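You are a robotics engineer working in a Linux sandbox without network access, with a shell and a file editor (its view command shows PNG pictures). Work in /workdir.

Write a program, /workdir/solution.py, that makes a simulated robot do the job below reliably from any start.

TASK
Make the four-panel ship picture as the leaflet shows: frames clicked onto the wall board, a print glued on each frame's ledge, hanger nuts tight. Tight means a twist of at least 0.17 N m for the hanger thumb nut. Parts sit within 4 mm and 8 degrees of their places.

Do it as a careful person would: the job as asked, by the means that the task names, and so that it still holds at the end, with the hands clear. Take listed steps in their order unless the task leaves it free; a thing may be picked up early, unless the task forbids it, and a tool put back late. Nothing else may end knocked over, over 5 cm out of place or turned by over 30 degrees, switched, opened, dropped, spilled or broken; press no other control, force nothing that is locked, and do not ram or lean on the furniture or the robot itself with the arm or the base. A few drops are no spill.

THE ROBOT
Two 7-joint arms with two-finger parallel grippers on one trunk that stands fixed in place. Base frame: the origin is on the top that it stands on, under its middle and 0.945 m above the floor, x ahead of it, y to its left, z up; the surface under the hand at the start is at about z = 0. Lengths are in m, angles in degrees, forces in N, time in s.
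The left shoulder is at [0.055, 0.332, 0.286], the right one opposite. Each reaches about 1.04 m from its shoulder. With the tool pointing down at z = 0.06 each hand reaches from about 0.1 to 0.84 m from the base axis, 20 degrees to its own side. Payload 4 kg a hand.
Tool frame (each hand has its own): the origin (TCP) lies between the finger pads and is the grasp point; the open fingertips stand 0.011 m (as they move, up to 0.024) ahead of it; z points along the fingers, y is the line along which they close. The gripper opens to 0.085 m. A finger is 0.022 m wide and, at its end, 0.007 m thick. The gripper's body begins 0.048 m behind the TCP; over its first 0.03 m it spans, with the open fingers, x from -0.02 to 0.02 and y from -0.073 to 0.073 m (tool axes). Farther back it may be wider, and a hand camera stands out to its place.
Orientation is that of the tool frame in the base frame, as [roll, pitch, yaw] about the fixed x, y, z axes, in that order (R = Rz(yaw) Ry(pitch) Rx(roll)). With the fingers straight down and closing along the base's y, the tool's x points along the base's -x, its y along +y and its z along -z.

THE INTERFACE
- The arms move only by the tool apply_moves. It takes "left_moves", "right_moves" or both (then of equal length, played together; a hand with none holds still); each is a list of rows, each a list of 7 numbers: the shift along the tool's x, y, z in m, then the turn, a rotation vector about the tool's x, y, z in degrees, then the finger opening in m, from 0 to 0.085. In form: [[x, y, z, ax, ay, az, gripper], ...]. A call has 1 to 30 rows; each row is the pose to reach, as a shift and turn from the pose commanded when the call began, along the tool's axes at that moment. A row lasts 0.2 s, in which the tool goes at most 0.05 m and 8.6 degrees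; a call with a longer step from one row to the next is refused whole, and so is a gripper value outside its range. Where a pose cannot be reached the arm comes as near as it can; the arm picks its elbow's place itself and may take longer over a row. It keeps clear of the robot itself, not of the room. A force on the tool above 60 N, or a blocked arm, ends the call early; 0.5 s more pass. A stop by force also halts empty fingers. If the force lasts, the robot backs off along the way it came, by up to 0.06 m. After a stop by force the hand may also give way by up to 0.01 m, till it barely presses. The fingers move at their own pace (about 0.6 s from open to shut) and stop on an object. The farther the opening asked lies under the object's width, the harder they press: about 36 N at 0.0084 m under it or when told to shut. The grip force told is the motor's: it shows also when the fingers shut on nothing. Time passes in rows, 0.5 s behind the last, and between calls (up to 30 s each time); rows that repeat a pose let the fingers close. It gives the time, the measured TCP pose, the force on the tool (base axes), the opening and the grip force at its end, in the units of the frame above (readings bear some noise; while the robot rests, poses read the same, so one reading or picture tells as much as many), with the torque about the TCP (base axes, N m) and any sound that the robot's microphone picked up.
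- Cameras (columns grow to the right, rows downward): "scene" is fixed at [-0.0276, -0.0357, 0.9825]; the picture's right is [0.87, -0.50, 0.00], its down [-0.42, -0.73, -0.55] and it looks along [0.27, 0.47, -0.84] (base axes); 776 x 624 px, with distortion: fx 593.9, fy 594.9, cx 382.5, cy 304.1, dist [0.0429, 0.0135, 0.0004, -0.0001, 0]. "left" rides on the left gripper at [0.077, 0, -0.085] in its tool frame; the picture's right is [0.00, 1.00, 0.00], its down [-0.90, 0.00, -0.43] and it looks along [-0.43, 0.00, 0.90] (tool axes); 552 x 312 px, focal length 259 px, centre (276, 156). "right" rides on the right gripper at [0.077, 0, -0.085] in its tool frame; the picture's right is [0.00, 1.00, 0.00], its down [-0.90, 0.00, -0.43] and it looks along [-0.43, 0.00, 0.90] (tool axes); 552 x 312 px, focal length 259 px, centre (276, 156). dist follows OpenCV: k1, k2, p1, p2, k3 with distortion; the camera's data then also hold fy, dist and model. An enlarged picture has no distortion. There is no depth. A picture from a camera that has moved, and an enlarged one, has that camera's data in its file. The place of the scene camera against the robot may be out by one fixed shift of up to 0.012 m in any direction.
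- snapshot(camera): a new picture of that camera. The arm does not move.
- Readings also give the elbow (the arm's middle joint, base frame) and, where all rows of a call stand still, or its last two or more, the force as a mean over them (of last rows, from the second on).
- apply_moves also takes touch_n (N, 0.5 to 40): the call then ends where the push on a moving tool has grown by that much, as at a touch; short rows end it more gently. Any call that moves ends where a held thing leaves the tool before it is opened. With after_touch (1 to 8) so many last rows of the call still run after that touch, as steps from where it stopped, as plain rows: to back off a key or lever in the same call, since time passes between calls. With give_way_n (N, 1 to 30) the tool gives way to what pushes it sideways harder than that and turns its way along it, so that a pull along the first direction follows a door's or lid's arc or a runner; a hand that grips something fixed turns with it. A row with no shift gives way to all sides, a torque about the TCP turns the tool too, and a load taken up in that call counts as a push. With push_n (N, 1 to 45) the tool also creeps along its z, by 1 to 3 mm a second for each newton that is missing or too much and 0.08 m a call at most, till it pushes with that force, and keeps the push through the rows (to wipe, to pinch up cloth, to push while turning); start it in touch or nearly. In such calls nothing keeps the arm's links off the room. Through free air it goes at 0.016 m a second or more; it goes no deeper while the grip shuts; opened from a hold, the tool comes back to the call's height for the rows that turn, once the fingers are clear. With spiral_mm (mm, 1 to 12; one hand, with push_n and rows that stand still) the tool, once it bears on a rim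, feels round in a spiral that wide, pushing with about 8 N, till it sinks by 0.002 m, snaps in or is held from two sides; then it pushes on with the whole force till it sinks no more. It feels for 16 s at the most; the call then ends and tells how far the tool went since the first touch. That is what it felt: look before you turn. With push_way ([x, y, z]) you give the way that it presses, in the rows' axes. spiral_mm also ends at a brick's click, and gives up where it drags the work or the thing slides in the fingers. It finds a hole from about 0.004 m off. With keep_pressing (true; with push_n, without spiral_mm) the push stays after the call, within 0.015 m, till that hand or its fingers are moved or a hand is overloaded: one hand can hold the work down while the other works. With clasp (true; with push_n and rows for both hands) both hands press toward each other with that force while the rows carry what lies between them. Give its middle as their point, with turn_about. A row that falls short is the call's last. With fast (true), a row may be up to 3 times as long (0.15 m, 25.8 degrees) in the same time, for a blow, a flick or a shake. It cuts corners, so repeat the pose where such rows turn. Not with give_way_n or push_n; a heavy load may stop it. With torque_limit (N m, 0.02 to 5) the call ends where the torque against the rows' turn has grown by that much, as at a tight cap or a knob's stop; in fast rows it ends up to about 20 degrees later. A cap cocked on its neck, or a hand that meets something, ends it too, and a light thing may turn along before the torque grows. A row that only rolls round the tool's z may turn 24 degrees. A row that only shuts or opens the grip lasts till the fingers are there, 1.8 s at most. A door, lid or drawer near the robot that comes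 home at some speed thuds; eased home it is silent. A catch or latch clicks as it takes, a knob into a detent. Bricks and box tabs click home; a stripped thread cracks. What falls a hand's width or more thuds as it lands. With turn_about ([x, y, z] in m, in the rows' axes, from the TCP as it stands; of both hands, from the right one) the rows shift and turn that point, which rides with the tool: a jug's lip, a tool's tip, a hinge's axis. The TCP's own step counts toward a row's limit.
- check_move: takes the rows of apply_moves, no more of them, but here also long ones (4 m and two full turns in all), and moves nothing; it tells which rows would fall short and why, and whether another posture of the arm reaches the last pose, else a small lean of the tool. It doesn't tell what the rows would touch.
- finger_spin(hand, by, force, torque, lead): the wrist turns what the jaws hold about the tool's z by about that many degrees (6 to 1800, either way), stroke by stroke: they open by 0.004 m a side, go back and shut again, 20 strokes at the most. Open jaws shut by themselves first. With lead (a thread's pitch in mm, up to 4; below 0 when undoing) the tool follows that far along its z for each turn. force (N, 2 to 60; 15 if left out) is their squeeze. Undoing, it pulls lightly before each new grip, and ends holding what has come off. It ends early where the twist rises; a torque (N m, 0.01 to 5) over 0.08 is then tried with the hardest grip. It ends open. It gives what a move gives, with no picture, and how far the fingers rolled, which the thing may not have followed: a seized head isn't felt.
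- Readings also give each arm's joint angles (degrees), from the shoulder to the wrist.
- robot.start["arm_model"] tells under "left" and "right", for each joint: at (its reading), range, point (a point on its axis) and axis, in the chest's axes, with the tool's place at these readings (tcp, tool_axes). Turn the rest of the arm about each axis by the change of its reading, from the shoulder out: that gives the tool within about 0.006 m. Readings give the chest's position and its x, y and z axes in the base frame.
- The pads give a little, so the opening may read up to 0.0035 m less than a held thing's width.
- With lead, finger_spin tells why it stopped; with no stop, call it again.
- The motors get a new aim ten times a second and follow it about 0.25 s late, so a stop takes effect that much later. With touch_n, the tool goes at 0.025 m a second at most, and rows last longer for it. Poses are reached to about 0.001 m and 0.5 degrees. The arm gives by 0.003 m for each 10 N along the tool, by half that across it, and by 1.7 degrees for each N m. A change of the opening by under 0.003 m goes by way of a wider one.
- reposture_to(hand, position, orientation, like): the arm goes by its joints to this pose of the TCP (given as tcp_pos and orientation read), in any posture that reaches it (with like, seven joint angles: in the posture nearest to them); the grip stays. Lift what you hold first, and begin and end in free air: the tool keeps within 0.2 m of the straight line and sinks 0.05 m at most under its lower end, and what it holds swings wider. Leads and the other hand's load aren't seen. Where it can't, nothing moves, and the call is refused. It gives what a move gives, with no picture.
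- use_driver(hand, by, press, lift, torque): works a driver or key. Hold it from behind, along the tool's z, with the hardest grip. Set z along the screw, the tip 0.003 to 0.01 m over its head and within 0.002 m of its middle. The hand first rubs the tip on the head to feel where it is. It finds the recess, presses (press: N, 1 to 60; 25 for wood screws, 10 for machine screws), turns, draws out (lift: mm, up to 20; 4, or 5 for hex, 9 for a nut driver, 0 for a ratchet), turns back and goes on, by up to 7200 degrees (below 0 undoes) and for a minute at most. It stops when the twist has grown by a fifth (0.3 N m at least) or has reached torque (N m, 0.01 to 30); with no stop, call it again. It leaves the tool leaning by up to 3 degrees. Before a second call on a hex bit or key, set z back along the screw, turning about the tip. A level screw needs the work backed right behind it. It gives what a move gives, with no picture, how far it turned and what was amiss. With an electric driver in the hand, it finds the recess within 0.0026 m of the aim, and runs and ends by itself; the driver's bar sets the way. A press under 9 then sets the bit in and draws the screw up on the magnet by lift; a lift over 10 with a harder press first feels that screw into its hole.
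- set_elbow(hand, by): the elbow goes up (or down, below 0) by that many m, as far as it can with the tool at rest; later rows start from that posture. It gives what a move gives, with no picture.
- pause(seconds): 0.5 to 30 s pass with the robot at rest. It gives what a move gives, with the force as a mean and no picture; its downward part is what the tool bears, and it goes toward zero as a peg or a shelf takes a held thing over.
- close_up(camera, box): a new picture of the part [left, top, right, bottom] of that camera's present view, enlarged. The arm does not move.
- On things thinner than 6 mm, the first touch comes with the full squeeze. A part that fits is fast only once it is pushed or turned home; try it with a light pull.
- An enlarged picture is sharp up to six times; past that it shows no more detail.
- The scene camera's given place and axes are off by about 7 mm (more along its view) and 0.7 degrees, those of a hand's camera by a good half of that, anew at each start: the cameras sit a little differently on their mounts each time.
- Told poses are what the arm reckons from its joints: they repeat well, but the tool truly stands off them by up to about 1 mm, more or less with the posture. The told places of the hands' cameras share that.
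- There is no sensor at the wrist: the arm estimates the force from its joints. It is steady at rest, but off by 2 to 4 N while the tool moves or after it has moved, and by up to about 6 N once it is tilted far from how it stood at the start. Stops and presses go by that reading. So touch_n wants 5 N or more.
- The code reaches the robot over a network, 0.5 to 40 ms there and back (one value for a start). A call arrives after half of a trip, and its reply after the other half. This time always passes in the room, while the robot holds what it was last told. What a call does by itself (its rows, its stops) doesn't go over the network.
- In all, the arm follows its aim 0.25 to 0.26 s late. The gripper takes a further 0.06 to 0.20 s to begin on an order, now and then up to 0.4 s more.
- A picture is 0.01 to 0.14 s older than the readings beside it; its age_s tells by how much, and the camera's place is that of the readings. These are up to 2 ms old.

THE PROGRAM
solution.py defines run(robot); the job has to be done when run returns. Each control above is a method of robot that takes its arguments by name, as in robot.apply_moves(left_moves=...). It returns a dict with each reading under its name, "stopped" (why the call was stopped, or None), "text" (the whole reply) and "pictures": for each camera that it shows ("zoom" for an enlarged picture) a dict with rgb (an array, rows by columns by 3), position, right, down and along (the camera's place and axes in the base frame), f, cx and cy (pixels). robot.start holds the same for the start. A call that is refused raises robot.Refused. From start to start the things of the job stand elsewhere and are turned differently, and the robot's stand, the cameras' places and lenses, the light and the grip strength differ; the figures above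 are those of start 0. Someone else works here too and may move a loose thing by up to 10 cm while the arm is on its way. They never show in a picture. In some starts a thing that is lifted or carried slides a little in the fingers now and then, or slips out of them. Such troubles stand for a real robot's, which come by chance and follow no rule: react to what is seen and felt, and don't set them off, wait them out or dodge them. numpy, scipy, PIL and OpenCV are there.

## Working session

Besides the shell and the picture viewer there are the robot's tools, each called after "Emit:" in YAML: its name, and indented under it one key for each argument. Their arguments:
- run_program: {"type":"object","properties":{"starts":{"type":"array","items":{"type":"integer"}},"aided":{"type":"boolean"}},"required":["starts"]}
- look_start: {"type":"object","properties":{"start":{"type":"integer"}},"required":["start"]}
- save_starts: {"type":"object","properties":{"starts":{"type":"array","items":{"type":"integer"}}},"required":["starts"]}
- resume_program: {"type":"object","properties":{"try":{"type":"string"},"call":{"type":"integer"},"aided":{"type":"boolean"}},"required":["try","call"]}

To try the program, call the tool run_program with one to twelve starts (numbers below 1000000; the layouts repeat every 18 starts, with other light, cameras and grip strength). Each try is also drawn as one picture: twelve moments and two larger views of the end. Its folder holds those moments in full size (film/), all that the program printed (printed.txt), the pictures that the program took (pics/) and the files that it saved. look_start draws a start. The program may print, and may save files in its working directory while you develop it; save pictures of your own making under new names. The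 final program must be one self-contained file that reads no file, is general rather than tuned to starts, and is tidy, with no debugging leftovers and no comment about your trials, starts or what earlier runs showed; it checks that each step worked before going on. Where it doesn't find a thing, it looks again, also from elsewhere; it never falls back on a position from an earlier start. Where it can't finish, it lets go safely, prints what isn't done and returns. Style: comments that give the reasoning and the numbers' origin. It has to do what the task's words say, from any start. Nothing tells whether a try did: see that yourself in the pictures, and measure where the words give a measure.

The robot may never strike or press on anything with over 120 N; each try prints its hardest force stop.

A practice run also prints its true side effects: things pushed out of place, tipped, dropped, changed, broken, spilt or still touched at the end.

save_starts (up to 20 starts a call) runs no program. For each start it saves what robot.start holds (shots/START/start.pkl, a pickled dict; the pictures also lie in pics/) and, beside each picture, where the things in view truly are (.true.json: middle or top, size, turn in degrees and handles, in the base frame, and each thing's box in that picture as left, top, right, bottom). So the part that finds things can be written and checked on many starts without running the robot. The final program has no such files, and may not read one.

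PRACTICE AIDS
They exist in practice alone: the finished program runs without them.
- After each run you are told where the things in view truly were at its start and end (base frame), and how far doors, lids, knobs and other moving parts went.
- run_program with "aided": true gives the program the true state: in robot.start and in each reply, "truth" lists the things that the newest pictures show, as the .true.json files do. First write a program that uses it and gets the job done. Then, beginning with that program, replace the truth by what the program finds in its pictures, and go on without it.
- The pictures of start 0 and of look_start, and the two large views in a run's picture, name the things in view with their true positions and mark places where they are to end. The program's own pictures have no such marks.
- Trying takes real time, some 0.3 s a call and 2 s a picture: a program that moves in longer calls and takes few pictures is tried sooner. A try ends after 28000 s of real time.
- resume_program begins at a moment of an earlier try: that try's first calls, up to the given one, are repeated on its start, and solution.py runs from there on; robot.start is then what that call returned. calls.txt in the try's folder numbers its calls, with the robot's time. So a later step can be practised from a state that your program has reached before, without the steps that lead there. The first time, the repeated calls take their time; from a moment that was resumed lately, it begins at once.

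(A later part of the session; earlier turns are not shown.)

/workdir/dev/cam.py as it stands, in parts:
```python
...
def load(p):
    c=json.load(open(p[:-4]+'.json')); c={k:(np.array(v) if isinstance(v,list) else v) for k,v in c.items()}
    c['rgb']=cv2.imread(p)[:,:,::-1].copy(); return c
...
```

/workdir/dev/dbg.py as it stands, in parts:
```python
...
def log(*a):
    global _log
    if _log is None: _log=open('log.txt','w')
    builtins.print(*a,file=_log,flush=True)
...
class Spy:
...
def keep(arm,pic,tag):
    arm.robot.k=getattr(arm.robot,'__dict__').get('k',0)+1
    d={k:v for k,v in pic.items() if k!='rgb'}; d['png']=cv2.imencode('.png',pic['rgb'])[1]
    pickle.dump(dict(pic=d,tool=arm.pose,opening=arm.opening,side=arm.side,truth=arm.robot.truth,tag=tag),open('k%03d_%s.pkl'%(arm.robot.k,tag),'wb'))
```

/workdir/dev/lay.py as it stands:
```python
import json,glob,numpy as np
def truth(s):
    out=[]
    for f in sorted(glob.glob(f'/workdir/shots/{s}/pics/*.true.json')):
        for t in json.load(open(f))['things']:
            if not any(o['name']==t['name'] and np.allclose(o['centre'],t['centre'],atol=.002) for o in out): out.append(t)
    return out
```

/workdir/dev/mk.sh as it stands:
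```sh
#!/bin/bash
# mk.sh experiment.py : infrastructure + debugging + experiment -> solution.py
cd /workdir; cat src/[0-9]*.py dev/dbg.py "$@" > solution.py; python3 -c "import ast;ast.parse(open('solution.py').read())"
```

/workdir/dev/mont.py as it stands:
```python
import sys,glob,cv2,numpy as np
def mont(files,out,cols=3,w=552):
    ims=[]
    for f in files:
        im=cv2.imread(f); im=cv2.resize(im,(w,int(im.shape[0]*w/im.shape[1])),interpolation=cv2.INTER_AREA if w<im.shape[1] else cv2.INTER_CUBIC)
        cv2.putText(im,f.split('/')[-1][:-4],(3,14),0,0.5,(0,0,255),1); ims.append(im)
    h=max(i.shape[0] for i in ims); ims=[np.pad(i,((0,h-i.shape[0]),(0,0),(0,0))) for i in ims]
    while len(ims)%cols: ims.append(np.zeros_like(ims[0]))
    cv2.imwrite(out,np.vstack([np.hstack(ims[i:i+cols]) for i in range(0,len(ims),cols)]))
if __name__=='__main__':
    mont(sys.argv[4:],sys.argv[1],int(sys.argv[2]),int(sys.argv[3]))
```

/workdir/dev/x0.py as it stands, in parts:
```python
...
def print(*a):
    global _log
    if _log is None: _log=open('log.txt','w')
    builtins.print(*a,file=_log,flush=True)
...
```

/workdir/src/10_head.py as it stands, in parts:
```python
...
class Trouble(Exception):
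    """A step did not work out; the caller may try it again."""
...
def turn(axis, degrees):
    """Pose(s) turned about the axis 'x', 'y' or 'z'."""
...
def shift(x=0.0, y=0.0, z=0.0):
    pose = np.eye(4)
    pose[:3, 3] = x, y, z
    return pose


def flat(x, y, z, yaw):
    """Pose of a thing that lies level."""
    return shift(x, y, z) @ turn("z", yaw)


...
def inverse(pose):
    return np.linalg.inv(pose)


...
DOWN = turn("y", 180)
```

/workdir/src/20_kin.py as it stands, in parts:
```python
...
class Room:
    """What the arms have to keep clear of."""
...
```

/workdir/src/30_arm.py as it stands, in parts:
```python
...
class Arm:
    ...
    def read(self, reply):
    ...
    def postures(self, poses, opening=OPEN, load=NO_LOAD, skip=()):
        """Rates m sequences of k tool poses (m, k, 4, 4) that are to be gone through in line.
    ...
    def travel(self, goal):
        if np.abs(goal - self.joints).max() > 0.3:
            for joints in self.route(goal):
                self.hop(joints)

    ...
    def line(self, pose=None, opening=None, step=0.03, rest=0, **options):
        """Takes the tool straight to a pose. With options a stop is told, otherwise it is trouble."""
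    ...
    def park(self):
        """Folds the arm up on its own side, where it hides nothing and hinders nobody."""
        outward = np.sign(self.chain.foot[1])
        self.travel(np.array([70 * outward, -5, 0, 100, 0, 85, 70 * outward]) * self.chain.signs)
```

View /workdir/start0/pics/000_scene.png

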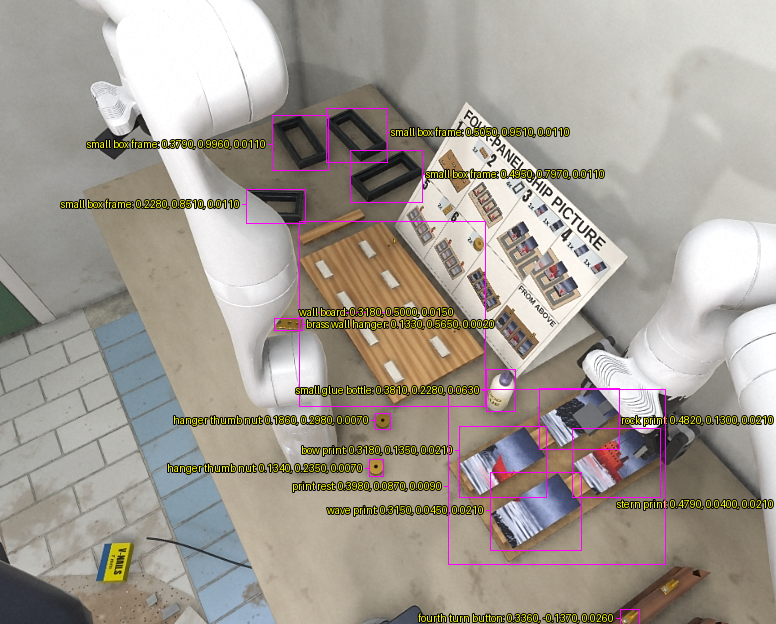

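View /workdir/v/lay0.png

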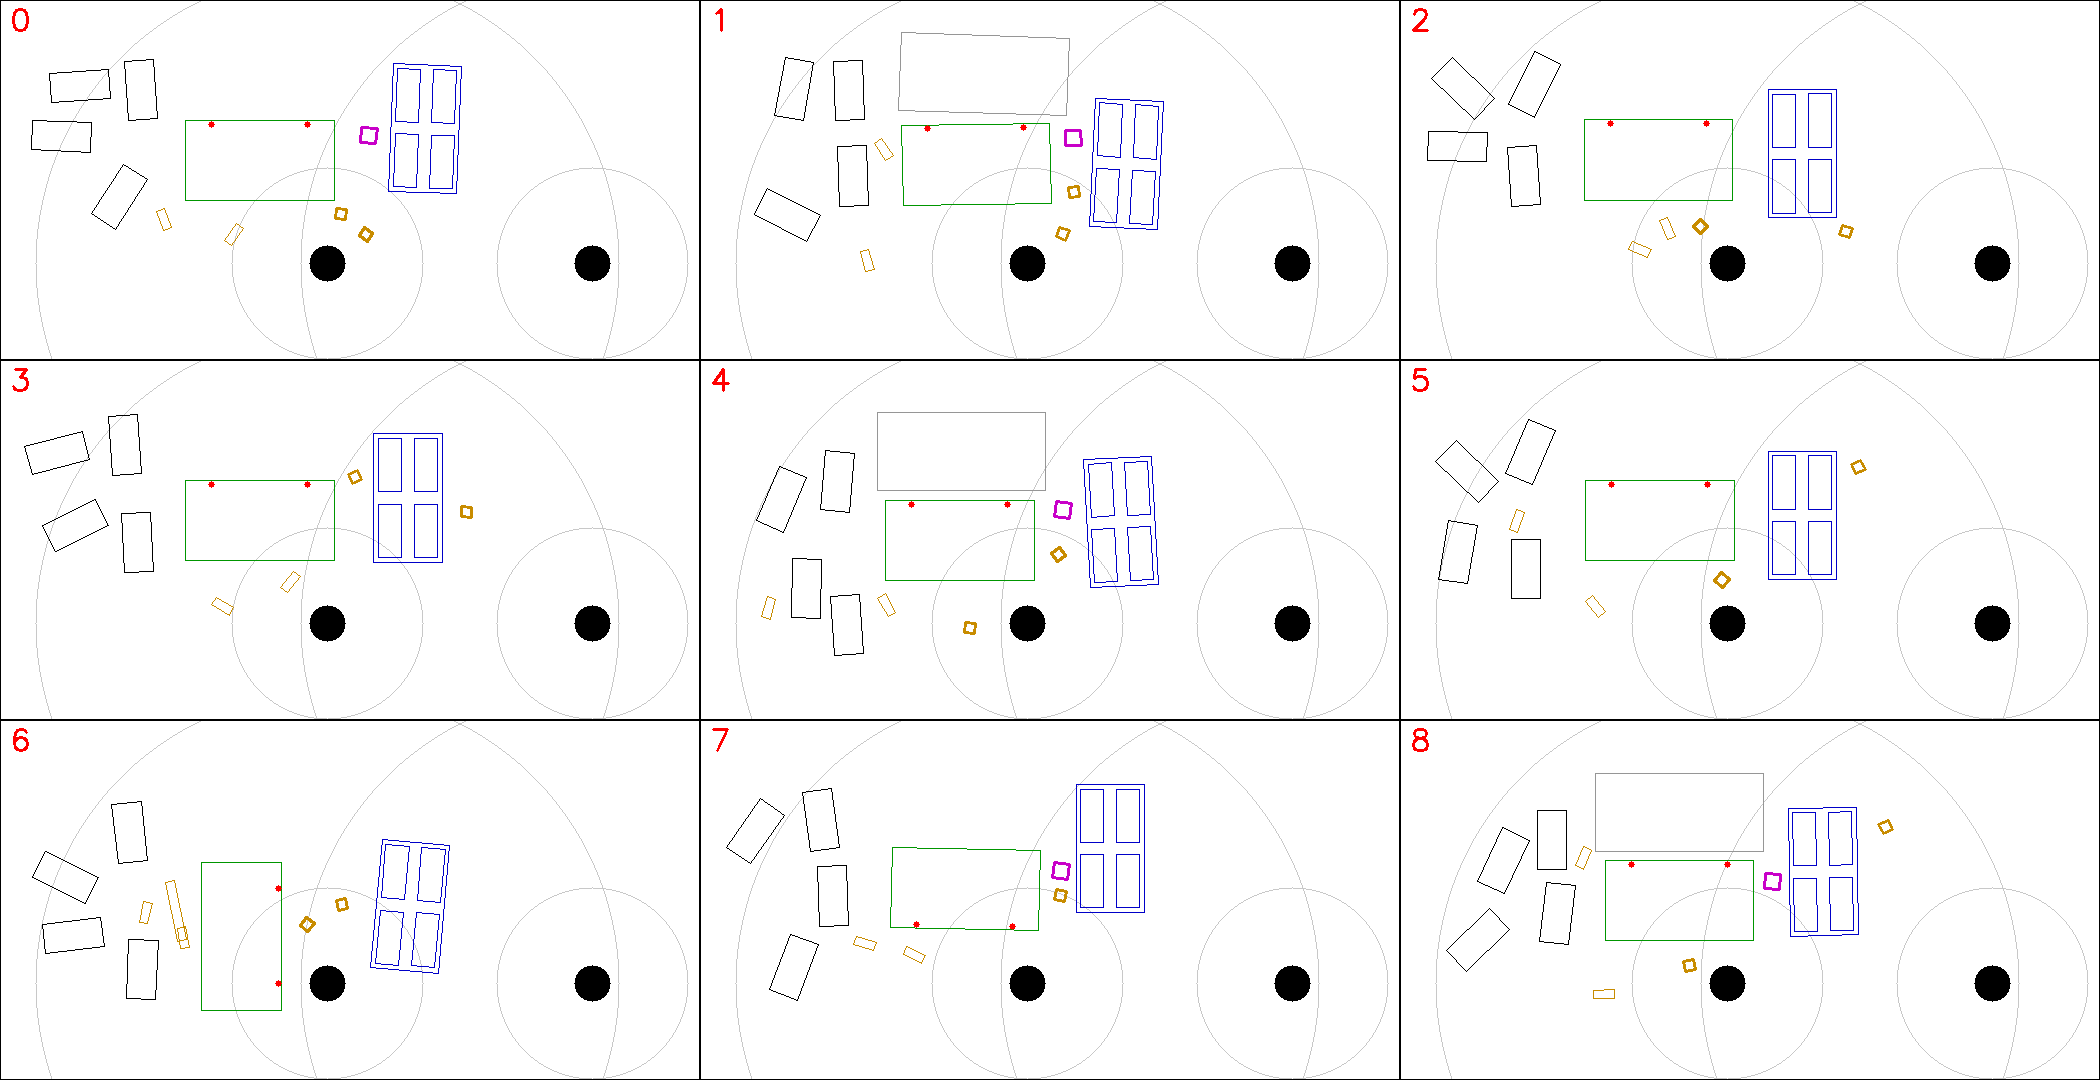

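View /workdir/v/lay1.png

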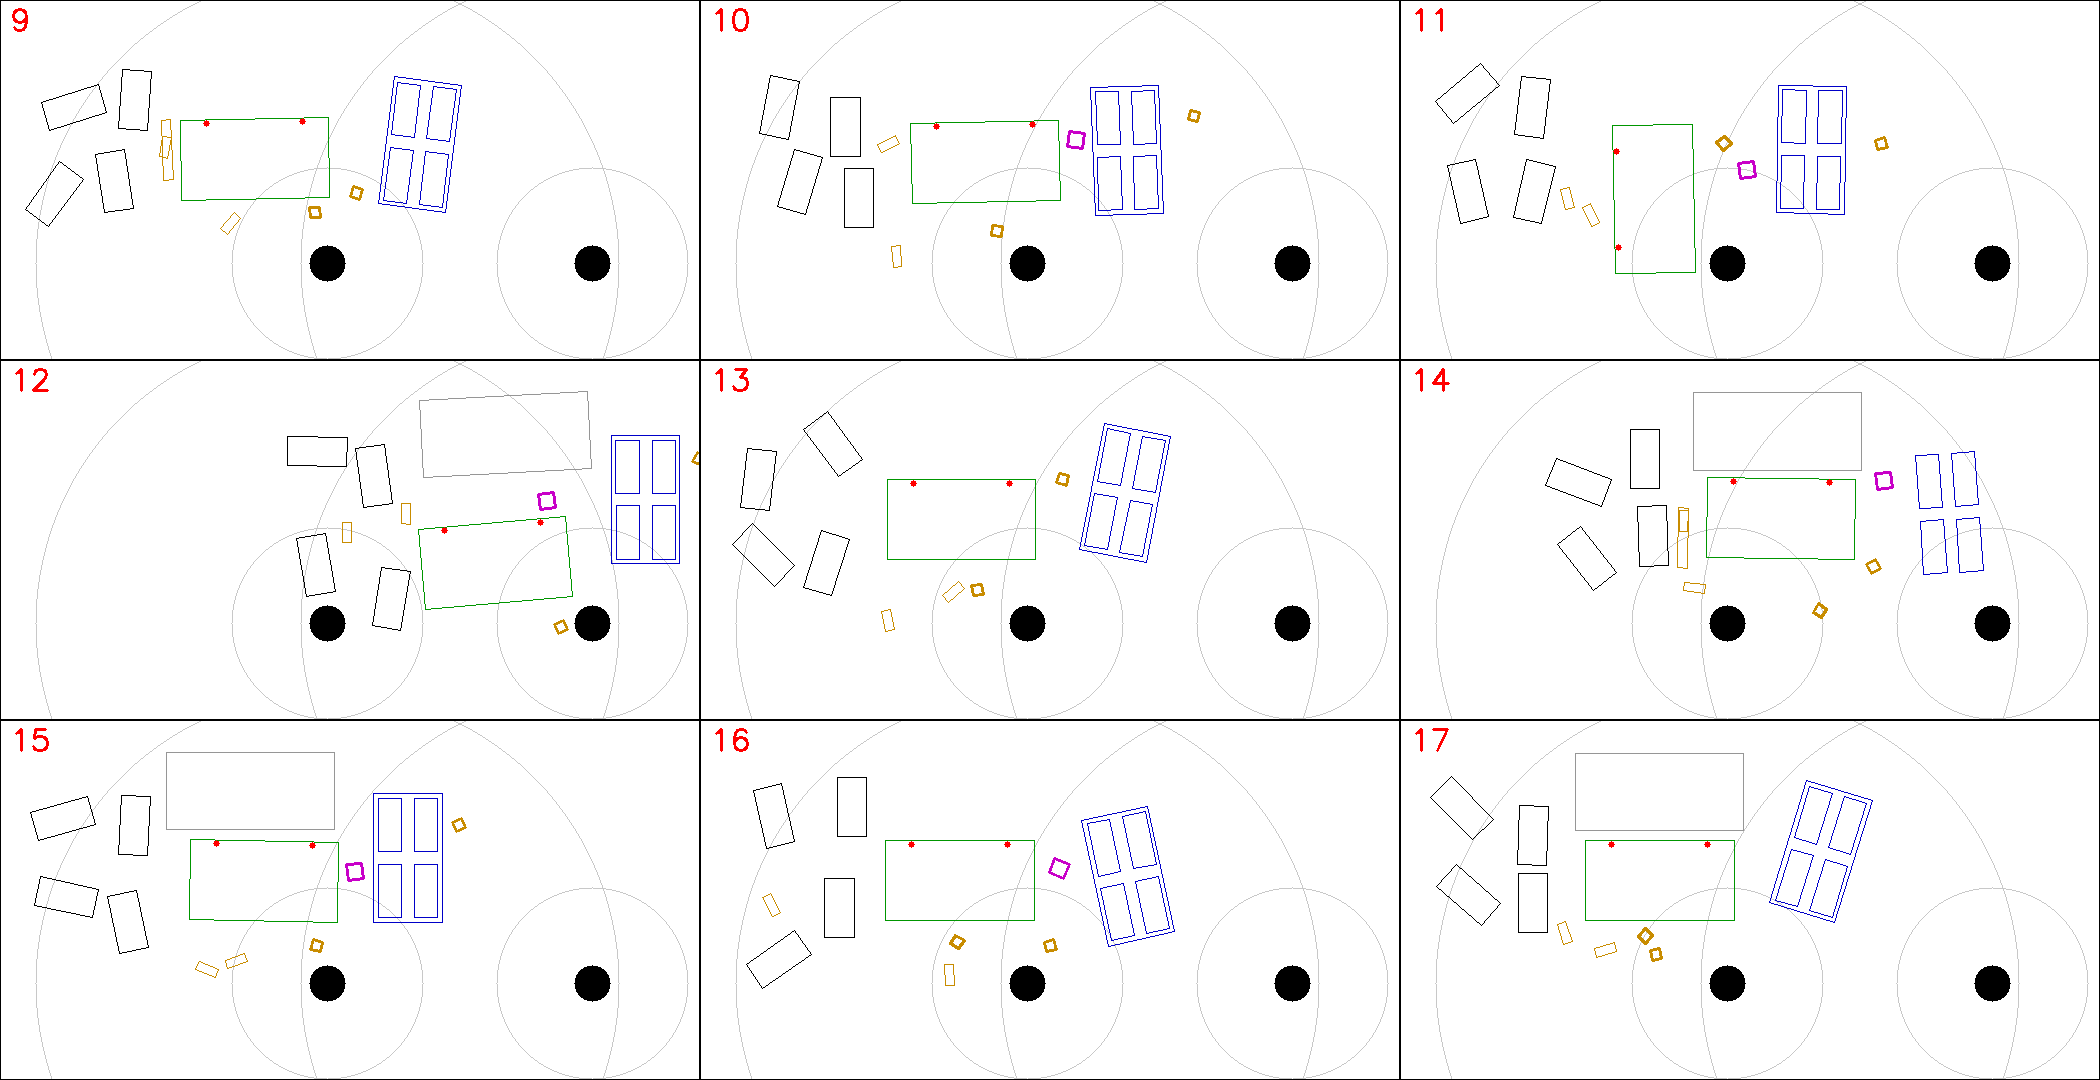

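```bash
cd /workdir; cat > dev/off.py <<'E'
# offline helpers: exec the src pieces
import sys,glob,pickle,json,time; sys.path[:0]=['/workdir/dev']
for f in sorted(glob.glob('/workdir/src/[0-9]*.py')): exec(compile(open(f).read(),f,'exec'))
import lay
np.set_printoptions(precision=4,suppress=True,linewidth=200)
class Fake:
    class Refused(Exception): pass
    def __init__(s,n): s.start=pickle.load(open(f'/workdir/shots/{n}/start.pkl','rb'))
def tpose(t): return flat(*t['centre'],t['yaw'])
E
cat > /tmp/s.py <<'E'
exec(open('/workdir/dev/off.py').read())
rb=Fake(0); room=Room(); arms=[Arm(rb,h,room) for h in('left','right')]
print(rb.start['pictures']['left'].keys(), {k:v for k,v in rb.start['pictures']['left'].items() if k!='rgb'})
for a in arms: o=np.sign(a.chain.foot[1]); a.joints=np.array([70*o,-5,0,100,0,85,70*o])*a.chain.signs
SIGHT=shift(.077,0,-.085)@turn('y',-15.5)
for y in(.9,.6,.3,0,-.3,-.55):
  for a in arms:
    for d in(.42,.5,.58):
      P=[];K=[]
      for az in(0,90,180,-90):
        for t in(0,15,-15):
            P.append([shift(.27,y,0)@turn('z',az)@turn('y',t)@shift(z=d)@DOWN@inverse(SIGHT)]); K.append((az,t))
      c,q=a.postures(P)
      print(y,a.side,d,[(k,int(x)) for k,x in zip(K,c) if np.isfinite(x)])
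for n in range(18):
    s=Fake(n).start; print(n,s['left_tcp_pos'],s['right_tcp_pos'],s['pictures']['scene']['position'],s['pictures']['scene']['along'],s['pictures']['left']['f'],s['pictures']['left']['rgb'].shape)
E
python3 /tmp/s.py
```

```text
dict_keys(['position', 'right', 'down', 'along', 'f', 'cx', 'cy', 'age_s', 'rgb']) {'position': array([-0.0075,  0.6798,  0.4131]), 'right': array([-0.0014,  1.    , -0.0002]), 'down': array([0.9026, 0.0014, 0.4306]), 'along': array([ 0.4306,  0.0005, -0.9026]), 'f': 259.2, 'cx': 276.0, 'cy': 156.0, 'age_s': 0.032}
0.9 left 0.42 [((0, -15), 5), ((90, -15), 4), ((180, 0), 3), ((180, 15), 4), ((180, -15), 4), ((-90, 0), 3), ((-90, 15), 4), ((-90, -15), 10)]
0.9 left 0.5 [((90, -15), 7), ((180, 0), 5), ((180, 15), 5), ((-90, 0), 3), ((-90, 15), 3)]
0.9 left 0.58 [((-90, 0), 4), ((-90, 15), 3)]
0.9 right 0.42 []
0.9 right 0.5 []
0.9 right 0.58 []
0.6 left 0.42 [((0, 0), 4), ((0, -15), 3), ((90, 0), 2), ((90, 15), 10), ((90, -15), 1), ((180, 0), 1), ((180, 15), 3), ((180, -15), 1), ((-90, 0), 3), ((-90, 15), 6), ((-90, -15), 2)]
0.6 left 0.5 [((0, 0), 6), ((0, -15), 3), ((90, 0), 6), ((90, -15), 2), ((180, 0), 0), ((180, 15), 2), ((180, -15), 2), ((-90, 0), 3), ((-90, 15), 5), ((-90, -15), 2)]
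0.6 left 0.58 [((0, -15), 5), ((90, -15), 4), ((180, 0), 1), ((180, 15), 3), ((180, -15), 5), ((-90, 0), 3), ((-90, 15), 5), ((-90, -15), 6)]
0.6 right 0.42 []
0.6 right 0.5 []
0.6 right 0.58 []
0.3 left 0.42 [((0, 0), 10), ((0, -15), 7), ((90, 0), 2), ((90, 15), 2), ((90, -15), 3), ((180, 0), 5), ((180, -15), 3), ((-90, 0), 6), ((-90, 15), 7), ((-90, -15), 4)]
0.3 left 0.5 [((0, 0), 12), ((0, -15), 7), ((90, 0), 2), ((90, 15), 2), ((90, -15), 3), ((180, 0), 5), ((180, -15), 3), ((-90, 0), 6), ((-90, 15), 9), ((-90, -15), 4)]
0.3 left 0.58 [((0, -15), 9), ((90, 0), 8), ((90, 15), 17), ((90, -15), 5), ((180, 0), 5), ((180, -15), 5), ((-90, 0), 13), ((-90, -15), 7)]
0.3 right 0.42 [((90, -15), 16), ((-90, 0), 7), ((-90, 15), 6)]
0.3 right 0.5 [((-90, 0), 7), ((-90, 15), 5)]
0.3 right 0.58 [((-90, 15), 5)]
0 left 0.42 [((0, 0), 6), ((0, -15), 5), ((90, 0), 4), ((90, 15), 4), ((90, -15), 5), ((180, 0), 7), ((180, 15), 13), ((180, -15), 6), ((-90, 0), 9), ((-90, -15), 7)]
0 left 0.5 [((0, 0), 8), ((0, -15), 5), ((90, 0), 4), ((90, 15), 3), ((90, -15), 6), ((180, 0), 7), ((180, 15), 12), ((180, -15), 6), ((-90, 0), 15), ((-90, -15), 7)]
0 left 0.58 [((0, -15), 8), ((90, 0), 4), ((90, 15), 3), ((90, -15), 12), ((180, 0), 7), ((180, 15), 12), ((180, -15), 11), ((-90, -15), 9)]
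0 right 0.42 [((0, 0), 6), ((0, -15), 5), ((90, 0), 9), ((90, -15), 7), ((180, 0), 7), ((180, 15), 13), ((180, -15), 6), ((-90, 0), 4), ((-90, 15), 4), ((-90, -15), 5)]
0 right 0.5 [((0, 0), 8), ((0, -15), 5), ((90, 0), 15), ((90, -15), 7), ((180, 0), 7), ((180, 15), 12), ((180, -15), 6), ((-90, 0), 4), ((-90, 15), 3), ((-90, -15), 6)]
0 right 0.58 [((0, -15), 8), ((90, -15), 9), ((180, 0), 7), ((180, 15), 12), ((180, -15), 11), ((-90, 0), 4), ((-90, 15), 3), ((-90, -15), 12)]
-0.3 left 0.42 [((90, 0), 7), ((90, 15), 6), ((-90, -15), 16)]
-0.3 left 0.5 [((90, 0), 7), ((90, 15), 5)]
-0.3 left 0.58 [((90, 15), 5)]
-0.3 right 0.42 [((0, 0), 10), ((0, -15), 7), ((90, 0), 6), ((90, 15), 7), ((90, -15), 4), ((180, 0), 5), ((180, -15), 3), ((-90, 0), 2), ((-90, 15), 2), ((-90, -15), 3)]
-0.3 right 0.5 [((0, 0), 12), ((0, -15), 7), ((90, 0), 6), ((90, 15), 9), ((90, -15), 4), ((180, 0), 5), ((180, -15), 3), ((-90, 0), 2), ((-90, 15), 2), ((-90, -15), 3)]
-0.3 right 0.58 [((0, -15), 9), ((90, 0), 13), ((90, -15), 7), ((180, 0), 5), ((180, -15), 5), ((-90, 0), 8), ((-90, 15), 17), ((-90, -15), 5)]
-0.55 left 0.42 [((90, 15), 8)]
-0.55 left 0.5 [((90, 15), 8)]
-0.55 left 0.58 []
-0.55 right 0.42 [((0, 0), 4), ((0, -15), 3), ((90, 0), 4), ((90, 15), 6), ((90, -15), 2), ((180, 0), 1), ((180, 15), 3), ((180, -15), 1), ((-90, 0), 2), ((-90, 15), 6), ((-90, -15), 2)]
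-0.55 right 0.5 [((0, 0), 6), ((0, -15), 3), ((90, 0), 3), ((90, 15), 6), ((90, -15), 2), ((180, 0), 0), ((180, 15), 3), ((180, -15), 2), ((-90, 0), 3), ((-90, -15), 1)]
-0.55 right 0.58 [((0, -15), 5), ((90, 0), 4), ((90, 15), 8), ((90, -15), 5), ((180, 0), 1), ((180, 15), 5), ((180, -15), 4), ((-90, -15), 4)]
0 [0.0698, 0.6799, 0.3283] [0.3718, 0.0573, 0.3003] [-0.0276 -0.0357  0.9825] [ 0.2712  0.4747 -0.8373] 259.2 (312, 552, 3)
1 [0.4403, 0.6102, 0.2776] [0.3748, 0.0314, 0.275] [-0.0539  1.2909  0.6525] [ 0.4203 -0.6741 -0.6074] 259.2 (312, 552, 3)
2 [0.0648, 0.8012, 0.2807] [0.3729, 0.0438, 0.2924] [-0.533   1.2871  0.424 ] [ 0.7675 -0.5832 -0.2661] 259.2 (312, 552, 3)
3 [0.0617, 0.6753, 0.3309] [0.3757, 0.017, 0.3032] [-0.1302  1.2032  0.9688] [ 0.4104 -0.5388 -0.7358] 259.2 (312, 552, 3)
4 [0.4187, 0.5317, 0.2807] [0.3693, 0.0713, 0.3338] [-0.3453  1.2481  0.6701] [ 0.6136 -0.5575 -0.5592] 259.2 (312, 552, 3)
5 [0.0622, 0.6765, 0.3164] [0.3748, 0.0325, 0.2686] [-0.2149  1.3324  1.2631] [ 0.3728 -0.489  -0.7886] 259.2 (312, 552, 3)
6 [0.0649, 0.8021, 0.3076] [0.3716, 0.0601, 0.3429] [-0.0542 -0.1751  0.7994] [ 0.3172  0.6039 -0.7312] 259.2 (312, 552, 3)
7 [0.169, 0.6626, 0.3437] [0.3748, 0.0343, 0.3464] [-0.4649  1.271   0.5691] [ 0.7179 -0.5419 -0.437 ] 259.2 (312, 552, 3)
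8 [0.4526, 0.4773, 0.2912] [0.4513, 0.0862, 0.2517] [-0.2466  1.2054  0.7248] [ 0.5206 -0.5771 -0.6293] 259.2 (312, 552, 3)
9 [0.2058, 0.7817, 0.2603] [0.3751, 0.0284, 0.2668] [-0.0198 -0.2601  0.6566] [ 0.4054  0.6739 -0.6176] 259.2 (312, 552, 3)
10 [0.0648, 0.8016, 0.2461] [0.3711, 0.0656, 0.2566] [-0.0445 -0.2398  0.8999] [ 0.3851  0.5407 -0.7479] 259.2 (312, 552, 3)
11 [0.0623, 0.6763, 0.3421] [0.3695, 0.0716, 0.3467] [-0.0631  1.3562  0.7863] [ 0.3805 -0.6712 -0.6362] 259.2 (312, 552, 3)
12 [0.543, -0.0188, 0.3169] [0.4472, -0.4594, 0.3222] [-0.1155  0.073   1.1429] [ 0.3352 -0.1218 -0.9343] 259.2 (312, 552, 3)
13 [0.0628, 0.6773, 0.3116] [0.3757, 0.0203, 0.3429] [-0.3746  1.3453  1.1581] [ 0.4895 -0.5025 -0.7127] 259.2 (312, 552, 3)
14 [0.4725, 0.5062, 0.2491] [0.3749, 0.0254, 0.3094] [-0.1156 -0.2109  0.9959] [ 0.4181  0.2918 -0.8603] 259.2 (312, 552, 3)
15 [0.4467, 0.5474, 0.2807] [0.3711, 0.0621, 0.2186] [-0.3507  1.2791  0.763 ] [ 0.5995 -0.568  -0.5639] 259.2 (312, 552, 3)
16 [0.0652, 0.8019, 0.2989] [0.3711, 0.0594, 0.3208] [-0.0546  1.413   0.5201] [ 0.4421 -0.7624 -0.4725] 259.2 (312, 552, 3)
17 [0.46, 0.4753, 0.2881] [0.3755, 0.0217, 0.2489] [-0.2623  1.1555  0.9224] [ 0.541  -0.4671 -0.6994] 259.2 (312, 552, 3)
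```

```bash
cd /workdir; cat > dev/e5.py <<'E'
SIGHT=shift(.077,0,-.085)@turn('y',-15.5)
def lookat(a,p,ds,azs,ts,pen):
    P=[];X=[]
    for i,d in enumerate(ds):
        for j,az in enumerate(azs):
            for t in ts:
                P.append([shift(*p)@turn('z',az)@turn('y',t)@shift(z=d)@DOWN@inverse(SIGHT)]); X.append(5*i+pen*j+abs(t)*.4)
    c,q=a.postures(P); c=c+X; i=c.argmin()
    if not np.isfinite(c[i]): raise Trouble('no posture')
    a.travel(q[i]); a.line(rest=1)
def run(robot):
  try:
    robot=Spy(robot); room=Room(); L,R=[Arm(robot,h,room) for h in('left','right')]
    R.park()
    for a,ys in((L,(.95,.65,.35,.05)),(R,(-.25,-.55))):
        if a is R: L.park()
        for y in ys:
            lookat(a,(.27,y,0),(.5,.42),(-90,90) if a is L else (90,-90),(0,15,-15),3)
            keep(a,robot.snapshot(camera=a.side)['pictures'][a.side],'survey')
  except Exception as e: import traceback; log(traceback.format_exc())
E
dev/mk.sh dev/e5.py
```

```text
(no output)
```

Emit:
run_program:
  starts: [0]
  aided: true

```text
start 0: the program ran to its end; ended at 52 s after 22 calls; force stops 0; side effects: none; picture: runs/023_start0/film.png
truly, at the start (base frame, m): wall board middle [0.318, 0.5, 0.015], turned -90.0 degrees; rock print middle [0.482, 0.13, 0.021], turned -92.0 degrees; bow print middle [0.318, 0.135, 0.021], turned -92.0 degrees; stern print middle [0.479, 0.04, 0.021], turned -92.0 degrees; wave print middle [0.315, 0.045, 0.021], turned -92.0 degrees; brass wall hanger middle [0.133, 0.565, 0.002], turned 54.0 degrees; brass wall hanger middle [0.171, 0.74, 0.002], turned -70.0 degrees; small box frame middle [0.228, 0.851, 0.011], turned -123.0 degrees; small box frame middle [0.379, 0.996, 0.011], turned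 -2.0 degrees; small box frame middle [0.495, 0.797, 0.011], turned -86.0 degrees; small box frame middle [0.505, 0.951, 0.011], turned 4.0 degrees; hanger thumb nut middle [0.134, 0.235, 0.007], turned -34.0 degrees; hanger thumb nut middle [0.186, 0.298, 0.007], turned 174.0 degrees; print rest middle [0.398, 0.087, 0.009], turned -92.0 degrees; small glue bottle middle [0.381, 0.228, 0.063], turned -95.0 degrees; fourth turn button middle [0.336, -0.137, 0.026], turned to 0.0 degrees (shut 0.0, open 110.0)
truly, at the end (base frame, m): wall board middle [0.318, 0.5, 0.015], turned -90.0 degrees; rock print middle [0.482, 0.13, 0.021], turned -92.0 degrees; bow print middle [0.318, 0.135, 0.021], turned -92.0 degrees; stern print middle [0.479, 0.04, 0.021], turned -92.0 degrees; wave print middle [0.315, 0.045, 0.021], turned -92.0 degrees; brass wall hanger middle [0.133, 0.565, 0.002], turned 54.0 degrees; small box frame middle [0.228, 0.851, 0.011], turned -123.0 degrees; small box frame middle [0.379, 0.996, 0.011], turned -2.0 degrees; small box frame middle [0.495, 0.797, 0.011], turned -86.0 degrees; small box frame middle [0.505, 0.951, 0.011], turned 4.0 degrees; hanger thumb nut middle [0.134, 0.235, 0.007], turned -34.0 degrees; hanger thumb nut middle [0.186, 0.298, 0.007], turned 174.0 degrees; first turn button middle [0.336, -0.323, 0.026], turned to 0.0 degrees (shut 0.0, open 110.0); hanger rest middle [0.32, 0.732, 0.005], turned 0.0 degrees; long walnut moulding middle [0.365, -0.325, 0.011], turned 0.0 degrees; second turn button middle [0.415, -0.323, 0.026], turned to 0.0 degrees (shut 0.0, open 110.0)
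truly, parts that move: fourth turn button turns from 0 (shut) to 110 (open) degrees: 0 at the start, 0 to 0 on the way, 0 at the end; second turn button turns from 0 (shut) to 110 (open) degrees: 0 at the start, 0 to 0 on the way, 0 at the end; sixth turn button turns from 0 (shut) to 110 (open) degrees: 0 at the start, 0 to 0 on the way, 0 at the end; third turn button turns from 0 (shut) to 110 (open) degrees: 0 at the start, 0 to 0 on the way, 0 at the end; first turn button turns from 0 (shut) to 110 (open) degrees: 0 at the start, 0 to 0 on the way, 0 at the end
```

```bash
cd /workdir; cat runs/023_start0/log.txt | cut -c1-150 | tail -8; ls runs/023_start0/pics; python3 dev/mont.py v/m.png 2 828 runs/023_start0/pics/0*[1-9]_{left,right}.png runs/023_start0/pics/0[1-9]0_{left,right}.png 2>&1 | tail -1
```

```text
  #15 l t=34 repost dq=2  p=[346.6, 385.0, 379.8] f=[0.1, 0.4, -0.5] w=85.0 gf=0.1 q=[-14, -6, 4, 100, -6, 83, 63] 
  #16 l t=37 repost dq=3  p=[155.2, 590.0, 368.2] f=[-0.2, 0.7, 0.1] w=85.0 gf=0.1 q=[-67, -5, 2, 100, 0, 85, 70] 
  #17 r t=40 repost dq=2  p=[269.6, -301.0, 397.8] f=[1.4, -0.4, 0.4] w=85.0 gf=0.1 q=[-13, -14, 1, 103, -15, 94, 104] 
  #18 r t=41 apply_ 2r[0.0, 0.0, 0.0, -0.0, -0.0, 0.0, 85.0]  p=[269.8, -301.4, 398.0] f=[1.4, 0.1, 0.0] w=85.0 gf=0.1 q=[-13, -14, 1, 103, -15, 94, 1
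  #19 snapshot right
  #20 r t=51 repost dq=1  p=[269.7, -498.4, 397.4] f=[-1.1, 2.3, 0.6] w=85.0 gf=0.1 q=[-24, -12, 0, 102, 14, 84, -68] 
  #21 r t=52 apply_ 2r[0.0, 0.0, 0.0, 0.0, 0.0, 0.0, 85.0]  p=[269.8, -498.3, 397.4] f=[-1.2, 1.8, 0.4] w=85.0 gf=0.1 q=[-23, -12, 0, 102, 14, 84, -68
  #22 snapshot right
000_left.json
000_left.png
000_right.json
000_right.png
000_scene.json
000_scene.png
006_left.json
006_left.png
010_left.json
010_left.png
014_left.json
014_left.png
018_left.json
018_left.png
024_right.json
024_right.png
028_right.json
028_right.png
AttributeError: 'NoneType' object has no attribute 'shape'
```

```bash
cd /workdir; python3 dev/mont.py v/m.png 2 700 $(ls runs/023_start0/pics/*.png | grep -v 000_)
```

```text
(no output)
```

View /workdir/v/m.png

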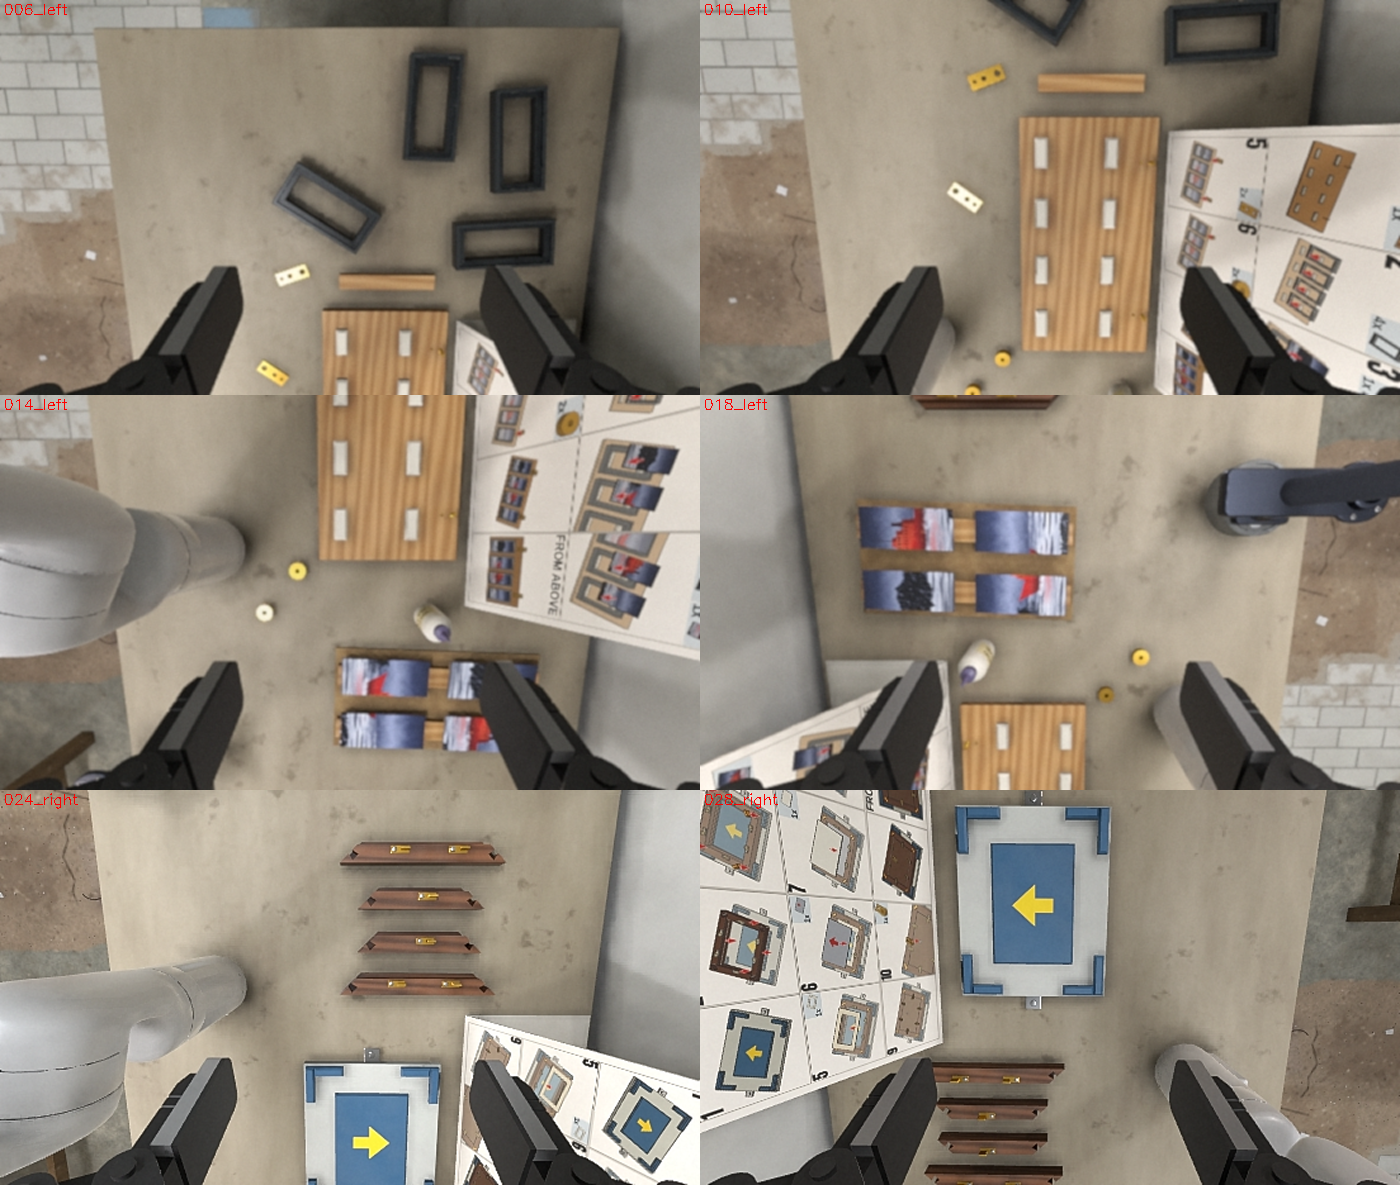

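```bash
cd /workdir; python3 dev/mont.py v/m.png 4 420 $(for i in 1 2 3 4 5 6 7 8 9 10 11 12 13 14 15 16; do ls shots/$i/pics/*right.png; done); python3 - <<'E'
import json
print(json.load(open('/workdir/runs/023_start0/pics/010_left.json')))
import glob; print(glob.glob('/workdir/shots/0/pics/*'))
import sys; sys.path.insert(0,'/workdir/dev'); import lay
for t in lay.truth(0): print({k:v for k,v in t.items() if k!='box'})
E
```

```text
{'position': [0.2699, 0.6496, 0.4987], 'right': [1.0, 0.0048, -0.0013], 'down': [0.0049, -0.9851, 0.1719], 'along': [-0.0005, -0.1719, -0.9851], 'f': 259.2, 'cx': 276.0, 'cy': 156.0, 'age_s': 0.016}
['/workdir/shots/0/pics/000_scene.png', '/workdir/shots/0/pics/000_left.json', '/workdir/shots/0/pics/000_left.png', '/workdir/shots/0/pics/000_scene.json', '/workdir/shots/0/pics/000_scene.true.json', '/workdir/shots/0/pics/000_right.true.json', '/workdir/shots/0/pics/000_right.png', '/workdir/shots/0/pics/000_left.true.json', '/workdir/shots/0/pics/000_right.json']
{'name': 'wall board', 'centre': [0.318, 0.5, 0.015], 'size': [0.37, 0.2, 0.03], 'yaw': -90.0, 'tilt': 0, 'foot_top_z': [0.0, 0.03]}
{'name': 'rock print', 'centre': [0.482, 0.13, 0.021], 'size': [0.058, 0.133, 0.005], 'yaw': -92.0, 'tilt': 0, 'foot_top_z': [0.018, 0.023]}
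{'name': 'bow print', 'centre': [0.318, 0.135, 0.021], 'size': [0.058, 0.133, 0.005], 'yaw': -92.0, 'tilt': 0, 'foot_top_z': [0.018, 0.023]}
{'name': 'stern print', 'centre': [0.479, 0.04, 0.021], 'size': [0.058, 0.133, 0.005], 'yaw': -92.0, 'tilt': 0, 'foot_top_z': [0.018, 0.023]}
{'name': 'wave print', 'centre': [0.315, 0.045, 0.021], 'size': [0.058, 0.133, 0.005], 'yaw': -92.0, 'tilt': 0, 'foot_top_z': [0.018, 0.023]}
{'name': 'brass wall hanger', 'centre': [0.133, 0.565, 0.002], 'size': [0.022, 0.052, 0.004], 'yaw': 54.0, 'tilt': 0, 'foot_top_z': [0.0, 0.004]}
{'name': 'brass wall hanger', 'centre': [0.171, 0.74, 0.002], 'size': [0.022, 0.052, 0.004], 'yaw': -70.0, 'tilt': 0, 'foot_top_z': [0.0, 0.004]}
{'name': 'small box frame', 'centre': [0.228, 0.851, 0.011], 'size': [0.073, 0.148, 0.022], 'yaw': -123.0, 'tilt': 0, 'foot_top_z': [0.0, 0.022]}
{'name': 'small box frame', 'centre': [0.379, 0.996, 0.011], 'size': [0.073, 0.148, 0.022], 'yaw': -2.0, 'tilt': 0, 'foot_top_z': [0.0, 0.022]}
{'name': 'small box frame', 'centre': [0.495, 0.797, 0.011], 'size': [0.073, 0.148, 0.022], 'yaw': -86.0, 'tilt': 0, 'foot_top_z': [0.0, 0.022]}
{'name': 'small box frame', 'centre': [0.505, 0.951, 0.011], 'size': [0.073, 0.148, 0.022], 'yaw': 4.0, 'tilt': 0, 'foot_top_z': [0.0, 0.022]}
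{'name': 'hanger thumb nut', 'centre': [0.134, 0.235, 0.007], 'size': [0.025, 0.025, 0.014], 'yaw': -34.0, 'tilt': 0, 'foot_top_z': [0.0, 0.014]}
{'name': 'hanger thumb nut', 'centre': [0.186, 0.298, 0.007], 'size': [0.025, 0.025, 0.014], 'yaw': 174.0, 'tilt': 0, 'foot_top_z': [0.0, 0.014]}
{'name': 'print rest', 'centre': [0.398, 0.087, 0.009], 'size': [0.17, 0.32, 0.018], 'yaw': -92.0, 'tilt': 0, 'foot_top_z': [0.0, 0.018]}
{'name': 'small glue bottle', 'centre': [0.381, 0.228, 0.063], 'size': [0.038, 0.038, 0.125], 'yaw': -95.0, 'tilt': 0, 'foot_top_z': [0.0, 0.125]}
{'name': 'fourth turn button', 'centre': [0.336, -0.137, 0.026], 'handles': [[0.339, -0.137, 0.03]], 'moves': 'turns', 'axis': [0.0, 0.0, 1.0], 'pivot': [0.325, -0.137, 0.023], 'now': 0.0, 'shut_open': [0.0, 110.0]}
```

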